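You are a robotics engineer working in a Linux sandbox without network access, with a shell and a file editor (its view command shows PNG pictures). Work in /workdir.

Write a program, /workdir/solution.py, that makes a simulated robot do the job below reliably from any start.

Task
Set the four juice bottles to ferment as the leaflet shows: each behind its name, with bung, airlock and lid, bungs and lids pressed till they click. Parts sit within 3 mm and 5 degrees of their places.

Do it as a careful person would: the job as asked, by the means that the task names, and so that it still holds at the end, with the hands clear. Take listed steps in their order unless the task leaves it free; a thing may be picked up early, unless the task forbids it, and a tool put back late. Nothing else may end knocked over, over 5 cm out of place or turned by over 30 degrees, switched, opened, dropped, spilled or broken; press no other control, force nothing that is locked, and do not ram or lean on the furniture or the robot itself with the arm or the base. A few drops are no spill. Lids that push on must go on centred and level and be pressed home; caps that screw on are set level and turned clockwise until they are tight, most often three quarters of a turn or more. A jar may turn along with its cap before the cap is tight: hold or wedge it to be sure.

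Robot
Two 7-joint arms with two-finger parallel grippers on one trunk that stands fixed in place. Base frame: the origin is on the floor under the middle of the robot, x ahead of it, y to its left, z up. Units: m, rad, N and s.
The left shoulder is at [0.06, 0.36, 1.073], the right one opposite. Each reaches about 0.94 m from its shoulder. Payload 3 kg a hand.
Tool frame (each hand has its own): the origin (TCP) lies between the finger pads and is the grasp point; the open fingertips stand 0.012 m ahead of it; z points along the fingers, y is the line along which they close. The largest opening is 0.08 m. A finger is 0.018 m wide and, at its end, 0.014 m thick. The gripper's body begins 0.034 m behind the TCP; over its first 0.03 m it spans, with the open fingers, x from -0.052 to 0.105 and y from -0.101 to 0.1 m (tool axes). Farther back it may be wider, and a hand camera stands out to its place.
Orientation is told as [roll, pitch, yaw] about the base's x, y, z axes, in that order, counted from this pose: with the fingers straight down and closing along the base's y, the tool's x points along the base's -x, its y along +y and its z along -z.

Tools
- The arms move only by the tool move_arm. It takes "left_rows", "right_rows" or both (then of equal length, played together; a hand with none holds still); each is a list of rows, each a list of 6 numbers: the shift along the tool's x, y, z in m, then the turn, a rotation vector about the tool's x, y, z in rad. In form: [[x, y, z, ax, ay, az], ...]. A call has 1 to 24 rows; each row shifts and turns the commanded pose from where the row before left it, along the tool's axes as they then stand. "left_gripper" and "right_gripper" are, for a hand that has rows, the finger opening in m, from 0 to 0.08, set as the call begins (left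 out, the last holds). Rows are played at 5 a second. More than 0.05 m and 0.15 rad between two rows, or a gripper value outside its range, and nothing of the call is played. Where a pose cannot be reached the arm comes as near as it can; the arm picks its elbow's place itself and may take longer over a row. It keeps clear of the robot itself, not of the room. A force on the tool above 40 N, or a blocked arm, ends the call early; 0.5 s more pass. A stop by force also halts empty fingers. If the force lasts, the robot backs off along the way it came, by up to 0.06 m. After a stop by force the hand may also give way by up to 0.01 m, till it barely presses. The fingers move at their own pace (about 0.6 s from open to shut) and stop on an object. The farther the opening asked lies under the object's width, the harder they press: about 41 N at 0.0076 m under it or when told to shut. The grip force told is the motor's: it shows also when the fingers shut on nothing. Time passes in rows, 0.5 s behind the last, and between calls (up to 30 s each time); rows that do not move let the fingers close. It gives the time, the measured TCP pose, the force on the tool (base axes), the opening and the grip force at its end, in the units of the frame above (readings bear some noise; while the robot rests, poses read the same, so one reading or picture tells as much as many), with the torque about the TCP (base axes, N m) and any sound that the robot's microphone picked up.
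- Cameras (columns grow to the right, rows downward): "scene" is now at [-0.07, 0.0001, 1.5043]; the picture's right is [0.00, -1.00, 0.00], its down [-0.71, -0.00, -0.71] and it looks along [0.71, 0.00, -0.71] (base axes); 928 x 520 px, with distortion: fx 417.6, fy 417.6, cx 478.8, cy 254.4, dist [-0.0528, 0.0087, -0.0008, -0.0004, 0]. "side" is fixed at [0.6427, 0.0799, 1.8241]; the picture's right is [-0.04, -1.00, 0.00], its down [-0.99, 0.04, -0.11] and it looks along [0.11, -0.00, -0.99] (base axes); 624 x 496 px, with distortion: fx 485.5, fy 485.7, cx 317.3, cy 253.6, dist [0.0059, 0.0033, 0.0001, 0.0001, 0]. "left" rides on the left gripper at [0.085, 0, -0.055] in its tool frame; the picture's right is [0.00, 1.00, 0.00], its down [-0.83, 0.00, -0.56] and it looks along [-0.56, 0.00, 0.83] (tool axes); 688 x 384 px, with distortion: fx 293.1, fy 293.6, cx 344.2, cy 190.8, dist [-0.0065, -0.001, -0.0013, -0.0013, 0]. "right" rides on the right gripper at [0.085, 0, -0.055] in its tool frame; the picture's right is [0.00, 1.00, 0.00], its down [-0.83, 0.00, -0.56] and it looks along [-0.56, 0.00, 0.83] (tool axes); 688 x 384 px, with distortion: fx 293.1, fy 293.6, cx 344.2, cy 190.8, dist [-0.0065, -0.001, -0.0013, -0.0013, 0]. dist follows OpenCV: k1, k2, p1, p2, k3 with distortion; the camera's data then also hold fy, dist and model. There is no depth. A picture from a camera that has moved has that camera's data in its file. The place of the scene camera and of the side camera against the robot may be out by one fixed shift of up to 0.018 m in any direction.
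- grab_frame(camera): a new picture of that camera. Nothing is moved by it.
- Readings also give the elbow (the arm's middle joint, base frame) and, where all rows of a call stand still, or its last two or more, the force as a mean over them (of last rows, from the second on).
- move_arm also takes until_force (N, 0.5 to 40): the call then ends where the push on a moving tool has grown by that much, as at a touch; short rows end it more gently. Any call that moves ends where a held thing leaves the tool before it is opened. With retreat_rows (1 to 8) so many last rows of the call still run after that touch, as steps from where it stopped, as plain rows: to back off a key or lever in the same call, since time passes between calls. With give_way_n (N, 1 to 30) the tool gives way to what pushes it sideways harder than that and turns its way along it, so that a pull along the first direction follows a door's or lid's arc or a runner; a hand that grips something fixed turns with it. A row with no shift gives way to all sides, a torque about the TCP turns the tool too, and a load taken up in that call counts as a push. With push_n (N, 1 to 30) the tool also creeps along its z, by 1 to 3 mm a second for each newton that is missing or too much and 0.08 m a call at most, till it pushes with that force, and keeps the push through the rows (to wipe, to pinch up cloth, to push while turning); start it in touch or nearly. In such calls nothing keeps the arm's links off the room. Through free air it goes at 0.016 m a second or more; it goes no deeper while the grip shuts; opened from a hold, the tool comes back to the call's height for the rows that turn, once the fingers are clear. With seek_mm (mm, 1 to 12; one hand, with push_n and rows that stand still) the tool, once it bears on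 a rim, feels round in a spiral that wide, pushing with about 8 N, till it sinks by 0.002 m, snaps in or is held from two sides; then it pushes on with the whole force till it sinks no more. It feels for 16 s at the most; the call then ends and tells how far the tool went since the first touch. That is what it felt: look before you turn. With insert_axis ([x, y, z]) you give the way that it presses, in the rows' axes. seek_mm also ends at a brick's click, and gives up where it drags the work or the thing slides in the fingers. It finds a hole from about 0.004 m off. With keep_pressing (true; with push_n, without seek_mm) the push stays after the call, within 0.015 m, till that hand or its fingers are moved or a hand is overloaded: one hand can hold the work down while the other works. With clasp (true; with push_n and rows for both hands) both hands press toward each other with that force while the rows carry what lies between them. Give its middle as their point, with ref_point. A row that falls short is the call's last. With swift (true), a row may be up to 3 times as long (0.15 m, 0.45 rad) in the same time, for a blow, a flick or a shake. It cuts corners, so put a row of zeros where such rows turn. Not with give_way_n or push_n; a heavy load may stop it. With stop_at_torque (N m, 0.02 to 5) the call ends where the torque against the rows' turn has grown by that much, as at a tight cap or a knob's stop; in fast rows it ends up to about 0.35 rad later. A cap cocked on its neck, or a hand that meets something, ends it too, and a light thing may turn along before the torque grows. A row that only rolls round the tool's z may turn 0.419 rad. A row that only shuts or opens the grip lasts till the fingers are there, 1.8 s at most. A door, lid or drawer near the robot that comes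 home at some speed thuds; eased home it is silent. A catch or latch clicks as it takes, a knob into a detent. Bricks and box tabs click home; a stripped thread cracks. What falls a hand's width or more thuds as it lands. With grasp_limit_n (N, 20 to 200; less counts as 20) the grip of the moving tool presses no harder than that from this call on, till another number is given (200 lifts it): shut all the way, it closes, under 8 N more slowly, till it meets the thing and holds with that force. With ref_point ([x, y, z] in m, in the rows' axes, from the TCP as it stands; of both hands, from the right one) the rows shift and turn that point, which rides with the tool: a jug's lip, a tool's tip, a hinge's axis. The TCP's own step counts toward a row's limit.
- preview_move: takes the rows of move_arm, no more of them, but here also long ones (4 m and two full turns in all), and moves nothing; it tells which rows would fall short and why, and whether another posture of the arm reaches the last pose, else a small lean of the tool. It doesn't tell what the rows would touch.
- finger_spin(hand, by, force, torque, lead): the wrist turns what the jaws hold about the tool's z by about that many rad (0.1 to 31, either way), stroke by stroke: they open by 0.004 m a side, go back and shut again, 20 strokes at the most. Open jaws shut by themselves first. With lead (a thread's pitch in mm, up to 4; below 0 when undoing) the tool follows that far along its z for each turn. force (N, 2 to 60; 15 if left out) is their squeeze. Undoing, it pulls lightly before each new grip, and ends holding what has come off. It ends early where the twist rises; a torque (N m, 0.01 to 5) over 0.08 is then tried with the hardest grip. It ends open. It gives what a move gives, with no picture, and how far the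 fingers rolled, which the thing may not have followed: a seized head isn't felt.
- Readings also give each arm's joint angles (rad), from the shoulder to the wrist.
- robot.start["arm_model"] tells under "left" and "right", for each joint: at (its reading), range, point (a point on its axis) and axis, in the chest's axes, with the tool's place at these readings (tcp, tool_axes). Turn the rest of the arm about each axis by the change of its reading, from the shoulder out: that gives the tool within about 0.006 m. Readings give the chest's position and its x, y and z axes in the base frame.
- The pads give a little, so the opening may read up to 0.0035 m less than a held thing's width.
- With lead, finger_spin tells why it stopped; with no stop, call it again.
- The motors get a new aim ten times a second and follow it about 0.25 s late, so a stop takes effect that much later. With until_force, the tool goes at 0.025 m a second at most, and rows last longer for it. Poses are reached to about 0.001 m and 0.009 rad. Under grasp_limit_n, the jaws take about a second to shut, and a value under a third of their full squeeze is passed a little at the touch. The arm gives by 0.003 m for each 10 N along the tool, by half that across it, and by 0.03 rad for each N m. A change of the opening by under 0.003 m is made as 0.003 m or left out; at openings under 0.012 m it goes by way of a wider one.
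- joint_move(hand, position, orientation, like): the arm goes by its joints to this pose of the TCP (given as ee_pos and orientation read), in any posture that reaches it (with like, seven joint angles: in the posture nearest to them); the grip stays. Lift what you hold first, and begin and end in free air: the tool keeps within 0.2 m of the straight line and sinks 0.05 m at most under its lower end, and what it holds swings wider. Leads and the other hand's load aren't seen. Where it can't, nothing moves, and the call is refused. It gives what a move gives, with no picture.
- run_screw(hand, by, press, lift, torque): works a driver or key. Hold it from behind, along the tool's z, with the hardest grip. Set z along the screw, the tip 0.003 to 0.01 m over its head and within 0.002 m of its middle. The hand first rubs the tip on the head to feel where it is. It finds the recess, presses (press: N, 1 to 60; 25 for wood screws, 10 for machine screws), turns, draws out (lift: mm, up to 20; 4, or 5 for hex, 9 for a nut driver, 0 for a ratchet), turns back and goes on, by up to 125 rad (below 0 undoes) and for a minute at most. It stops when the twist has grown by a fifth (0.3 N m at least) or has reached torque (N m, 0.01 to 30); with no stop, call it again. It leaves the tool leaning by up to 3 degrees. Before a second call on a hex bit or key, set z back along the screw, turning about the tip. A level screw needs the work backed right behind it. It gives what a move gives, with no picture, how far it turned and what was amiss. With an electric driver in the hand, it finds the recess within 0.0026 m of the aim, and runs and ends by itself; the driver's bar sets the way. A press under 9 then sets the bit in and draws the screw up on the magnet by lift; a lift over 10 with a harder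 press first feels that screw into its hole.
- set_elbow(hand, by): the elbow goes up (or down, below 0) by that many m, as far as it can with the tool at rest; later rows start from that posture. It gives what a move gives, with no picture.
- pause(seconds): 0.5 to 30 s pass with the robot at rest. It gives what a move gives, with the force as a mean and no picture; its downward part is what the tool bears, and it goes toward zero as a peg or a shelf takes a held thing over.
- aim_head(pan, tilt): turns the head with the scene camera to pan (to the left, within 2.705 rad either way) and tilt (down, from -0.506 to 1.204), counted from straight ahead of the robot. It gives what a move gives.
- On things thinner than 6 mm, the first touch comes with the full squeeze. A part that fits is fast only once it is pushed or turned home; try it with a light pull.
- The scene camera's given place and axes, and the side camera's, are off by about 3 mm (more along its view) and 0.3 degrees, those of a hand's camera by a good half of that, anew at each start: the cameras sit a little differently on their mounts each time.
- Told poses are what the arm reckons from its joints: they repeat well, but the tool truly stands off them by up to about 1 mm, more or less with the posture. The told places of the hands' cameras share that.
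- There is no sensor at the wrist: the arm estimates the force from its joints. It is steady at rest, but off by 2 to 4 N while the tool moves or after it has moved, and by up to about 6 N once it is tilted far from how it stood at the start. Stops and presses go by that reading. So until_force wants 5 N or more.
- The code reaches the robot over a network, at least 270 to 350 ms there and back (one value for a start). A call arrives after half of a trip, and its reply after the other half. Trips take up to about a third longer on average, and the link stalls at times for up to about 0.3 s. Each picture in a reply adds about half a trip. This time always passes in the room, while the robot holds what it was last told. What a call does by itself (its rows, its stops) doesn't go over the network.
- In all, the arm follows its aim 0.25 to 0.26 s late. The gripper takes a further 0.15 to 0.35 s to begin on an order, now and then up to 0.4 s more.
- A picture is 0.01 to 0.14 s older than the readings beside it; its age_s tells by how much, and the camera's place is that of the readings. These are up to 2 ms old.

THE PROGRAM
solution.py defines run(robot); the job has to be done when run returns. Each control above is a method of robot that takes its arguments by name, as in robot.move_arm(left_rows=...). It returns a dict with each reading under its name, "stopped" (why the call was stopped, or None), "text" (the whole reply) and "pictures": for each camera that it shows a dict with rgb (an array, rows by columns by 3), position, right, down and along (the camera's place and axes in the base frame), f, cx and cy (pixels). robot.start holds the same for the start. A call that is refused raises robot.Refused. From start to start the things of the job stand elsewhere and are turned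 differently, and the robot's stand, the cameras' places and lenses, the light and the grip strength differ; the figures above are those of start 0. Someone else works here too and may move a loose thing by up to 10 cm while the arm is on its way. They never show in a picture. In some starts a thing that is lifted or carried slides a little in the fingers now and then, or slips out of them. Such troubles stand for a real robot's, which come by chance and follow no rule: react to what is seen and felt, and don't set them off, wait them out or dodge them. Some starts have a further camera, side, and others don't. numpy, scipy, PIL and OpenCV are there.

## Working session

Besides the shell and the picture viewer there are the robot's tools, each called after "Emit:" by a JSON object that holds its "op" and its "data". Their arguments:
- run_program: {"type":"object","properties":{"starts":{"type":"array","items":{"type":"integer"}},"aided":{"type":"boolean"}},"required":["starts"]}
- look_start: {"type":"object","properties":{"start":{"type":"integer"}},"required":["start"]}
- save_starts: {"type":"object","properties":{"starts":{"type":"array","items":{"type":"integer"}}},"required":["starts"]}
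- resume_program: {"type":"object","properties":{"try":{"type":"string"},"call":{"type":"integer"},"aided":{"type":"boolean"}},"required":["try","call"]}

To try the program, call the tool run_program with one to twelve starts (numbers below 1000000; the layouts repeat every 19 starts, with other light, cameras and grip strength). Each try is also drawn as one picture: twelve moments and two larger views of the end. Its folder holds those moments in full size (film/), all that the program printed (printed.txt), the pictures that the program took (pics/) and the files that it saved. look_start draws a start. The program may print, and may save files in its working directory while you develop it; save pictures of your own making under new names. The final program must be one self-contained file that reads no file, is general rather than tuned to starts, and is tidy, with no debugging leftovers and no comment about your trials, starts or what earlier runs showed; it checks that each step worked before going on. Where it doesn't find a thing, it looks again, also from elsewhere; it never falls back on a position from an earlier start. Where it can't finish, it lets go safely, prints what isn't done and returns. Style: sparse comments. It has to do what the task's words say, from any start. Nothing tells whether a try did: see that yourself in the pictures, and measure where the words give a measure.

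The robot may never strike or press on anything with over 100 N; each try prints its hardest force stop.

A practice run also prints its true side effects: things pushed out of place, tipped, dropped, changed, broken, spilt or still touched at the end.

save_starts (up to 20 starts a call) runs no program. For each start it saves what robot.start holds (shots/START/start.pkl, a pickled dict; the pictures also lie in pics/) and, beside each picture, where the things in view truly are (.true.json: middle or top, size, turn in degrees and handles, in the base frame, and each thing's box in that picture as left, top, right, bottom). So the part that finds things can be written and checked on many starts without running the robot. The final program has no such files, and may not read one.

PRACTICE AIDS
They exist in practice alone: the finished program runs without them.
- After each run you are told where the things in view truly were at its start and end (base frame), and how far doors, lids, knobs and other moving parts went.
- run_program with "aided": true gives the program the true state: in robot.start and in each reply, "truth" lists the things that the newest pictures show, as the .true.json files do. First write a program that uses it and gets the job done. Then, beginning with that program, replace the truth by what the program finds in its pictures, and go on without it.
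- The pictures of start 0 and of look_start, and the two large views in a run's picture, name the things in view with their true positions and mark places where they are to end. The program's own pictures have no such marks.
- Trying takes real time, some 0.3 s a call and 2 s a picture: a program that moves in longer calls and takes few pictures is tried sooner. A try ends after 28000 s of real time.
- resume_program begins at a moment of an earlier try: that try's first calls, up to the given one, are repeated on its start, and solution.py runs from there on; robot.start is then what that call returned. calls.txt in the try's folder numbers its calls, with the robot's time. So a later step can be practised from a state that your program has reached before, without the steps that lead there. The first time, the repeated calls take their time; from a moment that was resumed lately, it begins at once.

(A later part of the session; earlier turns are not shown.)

```bash
cd /workdir; ls -R runs/002_start0 | head -50; cut -c1-400 runs/002_start0/printed.txt | head -70; cat runs/002_start0/calls.txt | cut -c1-200
```

```text
runs/002_start0:
calls.txt
film
film.png
pics
printed.txt
solution.py

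runs/002_start0/film:
00_0s.png
01_5s.png
02_5s.png
03_11s.png
04_11s.png
05_16s.png
06_16s.png
07_24s.png
08_24s.png
09_26s.png
10_26s.png
11_27s.png

runs/002_start0/pics:
000_left.json
000_left.png
000_right.json
000_right.png
000_scene.json
000_scene.png
000_side.json
000_side.png
003_right.json
003_right.png
020_scene.json
020_scene.png
['stopped', 'text', 'clock', 'left_ee_pos', 'left_orientation', 'left_ft_force', 'left_torque', 'left_grip_width', 'left_finger_force', 'left_joint angles', 'left_elbow', 'right_ee_pos', 'right_orientation', 'right_ft_force', 'right_torque', 'right_grip_width', 'right_finger_force', 'right_joint angles', 'right_elbow', 'chest position', 'chest axes', 'head pan, tilt', 'truth', 'pictures', 'arm_mod
go left [0.55, 0.45, 1.05] [0, 0, 0] 7 real 2.14 clock 2.9 [0.5508, 0.4489, 1.0501] [0.0, 0.0, -0.002] None []
clock: 2.9
left_ee_pos: [0.5508, 0.4489, 1.0501]
left_orientation: [0.0, 0.0, -0.002]
left_ft_force: [0.0, -0.6, 0.4]
left_torque: [0.09, 0.26, -0.01]
left_grip_width: 0.08
left_finger_force: 0.0
left_joint angles: [-0.028, -0.122, -0.148, 2.267, -0.023, 0.995, -0.164]
left_elbow: [0.1019, 0.373, 1.3971]
right_ee_pos: [0.5127, -0.2067, 1.0676]
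right_orientation: [0.0, 0.0, 0.0]
right_ft_force: [-0.7, 0.9, 0.0]
right_torque: [-0.04, -0.04, 0.0]
right_grip_width: 0.08
right_finger_force: 0.1
right_joint angles: [0.202, -0.204, 0.12, 2.307, 0.028, 1.037, 0.305]
right_elbow: [0.074, -0.347, 1.399]
left joints allow a turn about the tool's z of: [3.491, -2.269]
chest position: [-0.0, 0.0, 1.0727]
chest axes: [[1.0, 0.0, 0.0], [0.0, 1.0, 0.0], [0.0, 0.0, 1.0]]
head pan, tilt: [0.0, 0.785]
['stopped', 'text', 'clock', 'left_ee_pos', 'left_orientation', 'left_ft_force', 'left_torque', 'left_grip_width', 'left_finger_force', 'left_joint angles', 'left_elbow', 'right_ee_pos', 'right_orientation', 'right_ft_force', 'right_torque', 'right_grip_width', 'right_finger_force', 'right_joint angles', 'right_elbow', "left joints allow a turn about the tool's z of", 'chest position', 'chest axes
go right [0.62, -0.22, 0.86] [0, 0, 0] 6 real 1.47 clock 4.9 [0.6201, -0.2201, 0.8607] [0.0, 0.002, 0.0] None []
shot 0.72 ['stopped', 'text', 'taken', 'truth', 'pictures'] ['right']
taken
{'stopped': None, 'text': 'right hand would fall short: row 1 (row 1: the arm is stretched; short by 0.065 m and 0.0 rad; no clear posture reaches the last pose from here)', 'right hand would fall short': 'row 1 (row 1: the arm is stretched; short by 0.065 m and 0.0 rad; no clear posture reaches the last pose from here)', 'truth': [{'name': 'oak bottle stand', 'centre': [0.746, 0.046, 0.742], 'siz
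go right [0.667, -0.286, 0.84] [0, 0, 0] 2 real 0.94 clock 6.9 [0.6671, -0.2851, 0.8394] [0.002, 0.002, 0.002] None []
go right [0.654, -0.162, 0.84] [0, 0, 0] 3 real 1.08 clock 8.3 [0.6537, -0.1632, 0.8394] [-0.004, 0.0, -0.002] None []
go right [0.654, -0.162, 0.785] [0, 0, 0] 2 real 1.02 clock 9.7 [0.6545, -0.1613, 0.785] [0.0, 0.0, 0.0] None []
go right [0.654, -0.162, 0.86] [0, 0, 0] 2 real 0.98 clock 11.1 [0.6537, -0.1625, 0.8607] [0.0, -0.003, 0.0] None []
go right [0.72, -0.3, 0.86] [0, 0.0, 0] 4 real 1.51 clock 12.7 [0.7198, -0.2998, 0.8594] [0.002, -0.002, 0.002] None []
go right [0.72, -0.3, 0.95] [0, 0.0, 0] 3 real 1.0 clock 14.1 [0.7197, -0.3005, 0.95] [0.0, -0.003, 0.0] None []
go right [0.66, -0.05, 0.95] [0, 0.0, 0] 6 real 1.38 clock 16.1 [0.6616, -0.0499, 0.9493] [-0.003, 0.005, -0.005] None []
go right [0.7, 0.0, 0.9] [0, 0.0, 0.78] 6 real 1.62 clock 18.1 [0.6999, 0.0005, 0.9006] [-0.002, 0.0, 0.787] None []
go right [0.55, -0.1, 1.05] [0, 0, 0] 6 real 1.75 clock 20.9 [0.5494, -0.0982, 1.0496] [0.005, -0.003, 0.0] None []
go left [0.652, 0.302, 0.92] [0, 0, 0] 5 real 1.66 clock 23.5 [0.6509, 0.3043, 0.9205] [0.0, -0.002, -0.002] None []
go left [0.55, 0.45, 1.05] [0, 0, 0] 5 real 2.0 clock 26.1 [0.5511, 0.4479, 1.0499] [0.002, 0.002, -0.002] None []
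shot 0.98 ['stopped', 'text', 'taken', 'truth', 'pictures'] ['scene']
1 2.9 s move_arm
2 4.9 s move_arm
3 5.2 s grab_frame
4 5.7 s preview_move
5 6.9 s move_arm
6 8.3 s move_arm
7 9.7 s move_arm
8 11.1 s move_arm
9 12.7 s move_arm
10 14.1 s move_arm
11 16.1 s move_arm
12 18.1 s move_arm
13 20.9 s move_arm
14 23.5 s move_arm
15 26.1 s move_arm
16 26.4 s grab_frame
```

```bash
cd /workdir; cat > dev/base.py <<'E'
import time, pickle
import numpy as np, cv2
from scipy.spatial.transform import Rotation as Rot
np.set_printoptions(precision=4,suppress=True,linewidth=200)
R0=np.diag([-1.,1,-1])
def rot(o): return Rot.from_euler('xyz',o).as_matrix()@R0
def RR(head,tilt): return Rot.from_euler('xyz',[0,-np.radians(tilt),np.radians(head)]).as_matrix()@R0
class Arm:
    def __init__(s,robot,h):
        s.robot=robot;s.h=h;s.sync(robot.start)
    def sync(s,r):
        s.r=r; s.p=np.array(r[s.h+'_ee_pos']); s.R=rot(r[s.h+'_orientation'])
    def rows(s,p1,R1,step=.045,astep=.14):
        p,R=s.p,s.R
        w=Rot.from_matrix(R.T@R1).as_rotvec()
        n=max(1,int(np.ceil(max(np.linalg.norm(p1-p)/step,np.linalg.norm(w)/astep))))
        out=[]
        for i in range(n):
            out.append([float(x) for x in list(R.T@((p1-p)/n))+list(w/n)])
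            R=R@Rot.from_rotvec(w/n).as_matrix()
        s.p,s.R=p1,R1
        return out
    def say(s,tag,r):
        h=s.h
        print(tag,h,'t',r['clock'],'pos',r[h+'_ee_pos'],'err',np.round((np.array(r[h+'_ee_pos'])-s.p)*1000,1),'aerr',np.round(np.degrees(Rot.from_matrix(rot(r[h+'_orientation'])@s.R.T).as_rotvec()),2),'F',r[h+'_ft_force'],'w',r[h+'_grip_width'],r[h+'_finger_force'],'q',r[h+'_joint angles'],'STOP' if r['stopped'] else '',r['stopped'] or '',
           {k:v for k,v in r.items() if k not in s.robot.start and 'joints allow' not in k} or '')
    def go(s,p,R=None,grip=None,step=.045,still=2,tag='go',**k):
        rs=s.rows(np.array(p,float),s.R if R is None else R,step)+[[0.]*6]*still
        if grip is not None: k[s.h+'_gripper']=grip
        for i in range(0,len(rs),24):
            r=s.robot.move_arm(**{s.h+'_rows':rs[i:i+24]},**k)
            s.r=r
            if r['stopped']: break
        s.say(tag,r)
        if r['stopped']: s.sync(r)
        return r
    def grip(s,w,n=5,**k):
        r=s.robot.move_arm(**{s.h+'_rows':[[0.]*6]*n,s.h+'_gripper':w},**k); s.r=r; s.say('grip',r); return r
    def shot(s,c=None):
        r=s.robot.grab_frame(camera=c or s.h); return r
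E
cat > dev/e2.py <<'E'
def run(robot):
    L,R=Arm(robot,'left'),Arm(robot,'right')
    L.go([.55,.45,1.05],RR(0,0))
    R.go([.60,-.162,.86],RR(0,30))
    R.go([.62,-.162,.78],RR(0,35)); R.shot()
    R.go([.62,-.224,.78],RR(0,35)); R.shot()
    R.go([.62,-.286,.78],RR(0,35)); R.shot()
    R.go([.655,-.286,.79],RR(0,35)); R.shot()
    R.go([.62,-.286,.79],RR(0,35))
    R.go([.62,-.286,.86],RR(0,0))
    R.go([.667,-.286,.83],RR(0,0)); R.shot()
    R.go([.654,-.162,.83],RR(0,0)); R.shot()
    R.go([.654,-.162,.77],RR(0,0)); R.shot()
    R.go([.654,-.162,.86],RR(0,0))
    R.go([.66,-.33,.86],RR(0,-30)); R.shot()
    R.go([.62,-.22,.90],RR(0,-30)); R.shot()
    R.go([.66,-.05,.95],RR(0,0))
    R.go([.68,-0.02,.86],RR(45,-30)); R.shot()
    R.go([.60,-.12,1.05],RR(90,50)); R.shot()
    L.go([.60,.16,1.05],RR(90,0)); R.shot()
    L.go([.60,.16,1.05],RR(0,0)); R.shot()
    R.go([.55,-.35,1.05],RR(0,0))
    L.go([.60,.302,.95],RR(0,35))
    L.go([.60,.302,.86],RR(0,35)); L.shot()
    L.go([.60,.302,.95],RR(0,35))
    L.go([.652,.302,.91],RR(0,0)); L.shot()
    L.go([.652,.302,.866],RR(0,0)); L.shot()
    L.go([.652,.302,.95],RR(0,0))
    L.go([.60,.302,.95],RR(0,-30)); L.shot()
    L.go([.55,.45,1.05],RR(0,0))
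    L.shot('scene')
E
cat dev/base.py dev/e2.py > solution.py
```

```text
(no output)
```

Emit:
{"op": "run_program", "data": {"starts": [0]}}

```text
start 0: the program ran to its end; ended at 71 s after 46 calls; force stops 0; side effects: none; picture: runs/003_start0/film.png
truly, at the start (base frame, m): oak bottle stand middle [0.746, 0.046, 0.742], turned -135.0 degrees; apple juice bottle middle [0.76, 0.385, 0.803], turned -97.0 degrees; clear airlock middle [0.667, -0.286, 0.769], turned -84.0 degrees; pear juice bottle middle [0.664, 0.397, 0.803], turned -97.0 degrees; clear airlock middle [0.738, -0.338, 0.735], turned 7.0 degrees; plum juice bottle middle [0.748, 0.26, 0.803], turned -104.0 degrees; clear airlock middle [0.792, -0.273, 0.769], turned -84.0 degrees; cherry juice bottle middle [0.652, 0.302, 0.803], turned -97.0 degrees; clear airlock middle [0.855, -0.266, 0.769], turned -84.0 degrees; bored bung middle [0.654, -0.162, 0.741], turned -84.0 degrees; white airlock lid middle [0.66, -0.224, 0.735], turned -84.0 degrees; bored bung middle [0.717, -0.156, 0.741], turned -84.0 degrees; white airlock lid middle [0.72, -0.207, 0.735], turned -9.0 degrees; bored bung middle [0.795, -0.147, 0.741], turned 37.0 degrees; white airlock lid middle [0.786, -0.211, 0.735], turned -84.0 degrees; bored bung middle [0.859, -0.141, 0.741], turned -61.0 degrees
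truly, at the end (base frame, m): oak bottle stand middle [0.746, 0.046, 0.742], turned -135.0 degrees; apple juice bottle middle [0.76, 0.385, 0.803], turned -97.0 degrees; clear airlock middle [0.667, -0.286, 0.769], turned -84.0 degrees; pear juice bottle middle [0.664, 0.397, 0.803], turned -97.0 degrees; clear airlock middle [0.738, -0.338, 0.735], turned 7.0 degrees; plum juice bottle middle [0.748, 0.26, 0.803], turned -104.0 degrees; clear airlock middle [0.792, -0.273, 0.769], turned -84.0 degrees; cherry juice bottle middle [0.652, 0.302, 0.803], turned -97.0 degrees; clear airlock middle [0.855, -0.266, 0.769], turned -84.0 degrees; bored bung middle [0.654, -0.162, 0.741], turned -84.0 degrees; white airlock lid middle [0.66, -0.224, 0.735], turned -84.0 degrees; bored bung middle [0.717, -0.156, 0.741], turned -84.0 degrees; white airlock lid middle [0.72, -0.207, 0.735], turned -9.0 degrees; bored bung middle [0.795, -0.147, 0.741], turned 37.0 degrees; white airlock lid middle [0.786, -0.211, 0.735], turned -84.0 degrees; bored bung middle [0.859, -0.141, 0.741], turned -61.0 degrees
1 0.4 0.6] aerr [ 0.11  0.11 -0.11] F [1.1, 0.6, 0.7] w 0.08 0.1 q [0.127, 0.106, 0.234, 1.993, -0.03, 1.049, 0.374]   {'left_mean force': [1.06, 0.5, 0.91], 'right_mean force': [0.05, 0.26, 0.3]}
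go right t 52.3 pos [0.5215, -0.3485, 1.0465] err [-28.5   1.5  -3.5] aerr [ 1.03 -2.04 -3.19] F [-0.7, 1.4, 0.0] w 0.08 0.1 q [-1.895, 0.611, 2.014, 2.382, -0.613, 1.091, 0.545]   {'left_mean force': [1.23, 0.55, 0.38], 'right_mean force': [-0.66, 0.81, -0.05]}
go left t 54.9 pos [0.6001, 0.3022, 0.9507] err [0.1 0.2 0.7] aerr [ 0.09 -0.01 -0.05] F [0.3, -0.1, -1.5] w 0.08 0.1 q [0.239, 0.119, -0.309, 2.436, -1.297, -0.07, 1.26]   {'left_mean force': [0.66, -0.33, -1.97], 'right_mean force': [-0.57, 0.15, 0.27]}
go left t 57.1 pos [0.6002, 0.3025, 0.8605] err [0.2 0.5 0.5] aerr [ 0.14 -0.01 -0.02] F [1.6, -1.7, -0.1] w 0.08 0.1 q [-0.438, 0.386, 0.417, 2.244, -2.19, 0.122, 2.065]   {'left_mean force': [1.53, -1.68, 0.11], 'right_mean force': [-0.01, 0.7, 0.02]}
go left t 59.3 pos [0.5998, 0.302, 0.9504] err [-0.2  0.   0.4] aerr [ 0.14 -0.01 -0.02] F [1.0, -1.2, -0.6] w 0.08 0.1 q [-0.419, 0.126, 0.358, 2.414, -1.431, 0.002, 1.351]   {'left_mean force': [1.27, -1.06, -0.59], 'right_mean force': [-1.03, 0.03, 0.87]}
go left t 61.7 pos [0.6522, 0.3024, 0.91] err [0.2 0.4 0. ] aerr [-0.11  0.11 -0.11] F [0.8, 1.5, 1.6] w 0.08 0.1 q [-0.604, 0.463, 0.733, 2.028, -0.422, 0.806, 0.377]   {'left_mean force': [0.61, 0.61, 1.2], 'right_mean force': [-2.73, 0.87, 0.29]}
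go left t 63.6 pos [0.6515, 0.3018, 0.8663] err [-0.5 -0.2  0.3] aerr [-0.11  0.   -0.11] F [0.3, 0.0, 1.5] w 0.08 0.0 q [-0.552, 0.539, 0.667, 2.033, -0.494, 0.73, 0.422]   {'left_mean force': [0.39, 0.63, 0.39], 'right_mean force': [-0.81, 0.5, 0.44]}
go left t 65.7 pos [0.6521, 0.3023, 0.9502] err [0.1 0.3 0.2] aerr [-0.11  0.   -0.11] F [1.0, 0.3, 1.2] w 0.08 0.0 q [-0.62, 0.38, 0.759, 2.014, -0.337, 0.873, 0.321]   {'left_mean force': [0.08, -0.39, 1.39], 'right_mean force': [-0.08, 0.09, -0.09]}
go left t 67.7 pos [0.5999, 0.3023, 0.9504] err [-0.1  0.3  0.4] aerr [0.25 0.2  0.03] F [0.8, -1.5, 0.8] w 0.08 0.1 q [-0.541, 0.559, 0.744, 1.735, -0.258, 1.52, 0.309]   {'left_mean force': [0.34, -1.32, 0.34], 'right_mean force': [-0.11, 0.19, -0.69]}
go left t 70.4 pos [0.5499, 0.4506, 1.0508] err [-0.1  0.6  0.8] aerr [ 0.11 -0.11  0.  ] F [2.3, -2.2, 1.0] w 0.08 0.1 q [-0.888, -0.161, 0.686, 2.267, 0.12, 1.002, -0.274]   {'left_mean force': [1.64, -1.27, 1.3], 'right_mean force': [-1.43, -0.02, -0.34]}
```

```bash
cd /workdir; cut -c1-190 runs/003_start0/printed.txt | head -22; ls runs/003_start0/pics | grep png | tr '\n' ' '; cat > dev/mont.py <<'E'
import sys,cv2,numpy as np,os
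# mont.py out cols scale files...
out=sys.argv[1]; cols=int(sys.argv[2]); sc=float(sys.argv[3]); ims=[]
for f in sys.argv[4:]:
    im=cv2.imread(f); im=cv2.resize(im,None,fx=sc,fy=sc,interpolation=cv2.INTER_CUBIC if sc>1 else cv2.INTER_AREA)
    if ims and im.shape!=ims[0].shape: im=cv2.resize(im,ims[0].shape[1::-1])
    cv2.putText(im,os.path.basename(f)[:-4],(5,18),0,.6,(0,255,255),2); ims.append(im)
while len(ims)%cols: ims.append(ims[0]*0)
cv2.imwrite(out,np.vstack([np.hstack(ims[i:i+cols]) for i in range(0,len(ims),cols)]))
E
f=($(ls runs/003_start0/pics/*.png | grep -v 000_)); python3 dev/mont.py dev/a.png 2 1.4 ${f[@]:0:6};  python3 dev/mont.py dev/b.png 2 1.4 ${f[@]:6:6};  python3 dev/mont.py dev/c.png 2 1.4 ${f[@]:12:6}
```

```text
go left t 2.5 pos [0.5497, 0.4501, 1.0499] err [-0.3  0.1 -0.1] aerr [ 0.    0.   -0.11] F [-0.9, -0.8, 1.3] w 0.08 0.1 q [-0.03, -0.124, -0.148, 2.269, -0.023, 0.995, -0.166]   {'left_mean 
go right t 5.0 pos [0.5996, -0.1625, 0.8596] err [-0.4 -0.5 -0.4] aerr [-0.    0.32  0.11] F [0.0, 0.3, 1.0] w 0.08 0.1 q [0.592, 0.401, -0.365, 2.262, -1.281, 0.002, 1.571]   {'left_mean fo
go right t 7.6 pos [0.62, -0.1623, 0.7799] err [ 0.  -0.3 -0.1] aerr [-0.23 -0.01 -0.05] F [-1.4, 0.2, 1.6] w 0.08 0.0 q [-0.229, 0.691, 0.515, 2.079, -2.065, 0.422, 2.061]   {'left_mean for
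go right t 9.7 pos [0.6192, -0.2245, 0.7802] err [-0.8 -0.5  0.2] aerr [-0.23 -0.01 -0.05] F [-0.2, -0.5, 0.8] w 0.08 0.1 q [-0.394, 0.681, 0.552, 2.124, -2.192, 0.38, 2.07]   {'left_mean fo
go right t 11.8 pos [0.6195, -0.286, 0.78] err [-0.5  0.   0. ] aerr [ 0.09  0.11 -0.05] F [0.9, 1.0, 1.4] w 0.08 0.1 q [-0.675, 0.738, 0.696, 2.159, -2.278, 0.393, 1.958]   {'left_mean forc
go right t 13.7 pos [0.6546, -0.2862, 0.7897] err [-0.4 -0.2 -0.3] aerr [ 0.09  0.11 -0.05] F [-0.5, 0.3, 1.6] w 0.08 0.0 q [-0.682, 0.791, 0.716, 2.07, -2.152, 0.387, 1.798]   {'left_mean f
go right t 15.5 pos [0.6195, -0.2864, 0.7899] err [-0.5 -0.4 -0.1] aerr [-0.   -0.01 -0.11] F [0.9, 0.5, 2.0] w 0.08 0.0 q [-0.785, 0.771, 0.801, 2.187, -2.238, 0.443, 1.859]   {'left_mean f
go right t 17.8 pos [0.6193, -0.2861, 0.8601] err [-0.7 -0.1  0.1] aerr [0.11 0.11 0.11] F [-1.6, 0.9, 1.1] w 0.08 0.0 q [-0.86, 0.681, 1.011, 2.115, -0.824, 0.812, 0.668]   {'left_mean forc
go right t 19.4 pos [0.6663, -0.287, 0.8295] err [-0.7 -1.  -0.5] aerr [0.11 0.   0.11] F [-0.4, -0.2, 0.3] w 0.08 0.2 q [-0.731, 0.829, 0.913, 1.923, -0.883, 0.855, 0.66]   {'left_mean forc
go right t 21.7 pos [0.6534, -0.1626, 0.8303] err [-0.6 -0.6  0.3] aerr [0.   0.   0.11] F [-2.3, 0.4, 0.8] w 0.08 0.1 q [-0.508, 0.864, 0.913, 1.864, -0.888, 0.885, 0.85]   {'left_mean forc
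go right t 23.8 pos [0.6535, -0.1625, 0.7698] err [-0.5 -0.5 -0.2] aerr [0.11 0.   0.11] F [0.8, 0.7, 0.5] w 0.08 0.0 q [-0.443, 0.967, 0.819, 1.822, -0.97, 0.815, 0.888]   {'left_mean force
go right t 25.9 pos [0.6533, -0.1622, 0.8599] err [-0.7 -0.2 -0.1] aerr [0.11 0.   0.11] F [-1.4, 0.9, -0.1] w 0.08 0.1 q [-0.539, 0.817, 0.962, 1.873, -0.845, 0.923, 0.831]   {'left_mean fo
go right t 27.9 pos [0.6592, -0.3307, 0.8597] err [-0.8 -0.7 -0.3] aerr [ 0.   -0.09  0.11] F [-2.4, -0.3, 1.0] w 0.08 0.0 q [-0.606, 0.981, 0.894, 1.466, -0.595, 1.571, 0.401]   {'left_mean
go right t 30.2 pos [0.6192, -0.22, 0.8998] err [-0.8  0.  -0.2] aerr [ 0.   -0.09  0.11] F [-2.1, 1.0, 1.9] w 0.08 0.1 q [-0.557, 0.895, 1.0, 1.604, -0.511, 1.541, 0.579]   {'left_mean forc
go right t 32.9 pos [0.6594, -0.0496, 0.9505] err [-0.6  0.4  0.5] aerr [-0.   -0.11 -0.17] F [-0.2, -0.2, 1.3] w 0.08 0.0 q [-0.314, 0.787, 1.007, 1.637, -0.724, 1.131, 0.888]   {'left_mean
go right t 35.4 pos [0.6762, -0.0232, 0.8664] err [-3.8 -3.2  6.4] aerr [ 0.81 -2.04 -3.13] F [-3.3, 0.2, 2.3] w 0.08 0.0 q [0.36, 1.374, 0.754, 0.428, -0.796, 1.937, -0.082]   {'right hand 
go right t 39.8 pos [0.5843, -0.1213, 1.0524] err [-15.7  -1.3   2.4] aerr [ 0.7  -2.23 -3.08] F [1.2, -0.7, -0.3] w 0.08 0.1 q [-1.189, 1.312, 1.627, 2.25, -0.799, 0.686, -0.764]   {'left_m
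go left t 43.8 pos [0.6002, 0.1599, 1.0509] err [ 0.2 -0.1  0.9] aerr [0.17 0.11 0.01] F [0.1, -1.0, 0.8] w 0.08 0.0 q [0.192, 0.106, 0.169, 1.99, -0.024, 1.051, 1.943]   {'left_mean force':
go left t 48.0 pos [0.6001, 0.1604, 1.0506] err [0.1 0.4 0.6] aerr [ 0.11  0.11 -0.11] F [1.1, 0.6, 0.7] w 0.08 0.1 q [0.127, 0.106, 0.234, 1.993, -0.03, 1.049, 0.374]   {'left_mean force': 
go right t 52.3 pos [0.5215, -0.3485, 1.0465] err [-28.5   1.5  -3.5] aerr [ 1.03 -2.04 -3.19] F [-0.7, 1.4, 0.0] w 0.08 0.1 q [-1.895, 0.611, 2.014, 2.382, -0.613, 1.091, 0.545]   {'left_me
go left t 54.9 pos [0.6001, 0.3022, 0.9507] err [0.1 0.2 0.7] aerr [ 0.09 -0.01 -0.05] F [0.3, -0.1, -1.5] w 0.08 0.1 q [0.239, 0.119, -0.309, 2.436, -1.297, -0.07, 1.26]   {'left_mean force
go left t 57.1 pos [0.6002, 0.3025, 0.8605] err [0.2 0.5 0.5] aerr [ 0.14 -0.01 -0.02] F [1.6, -1.7, -0.1] w 0.08 0.1 q [-0.438, 0.386, 0.417, 2.244, -2.19, 0.122, 2.065]   {'left_mean force
000_left.png 000_right.png 000_scene.png 000_side.png 005_right.png 007_right.png 010_right.png 012_right.png 017_right.png 019_right.png 022_right.png 025_right.png 028_right.png 032_right.png 034_right.png 037_right.png 039_right.png 044_left.png 048_left.png 051_left.png 054_left.png 057_scene.png 
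```

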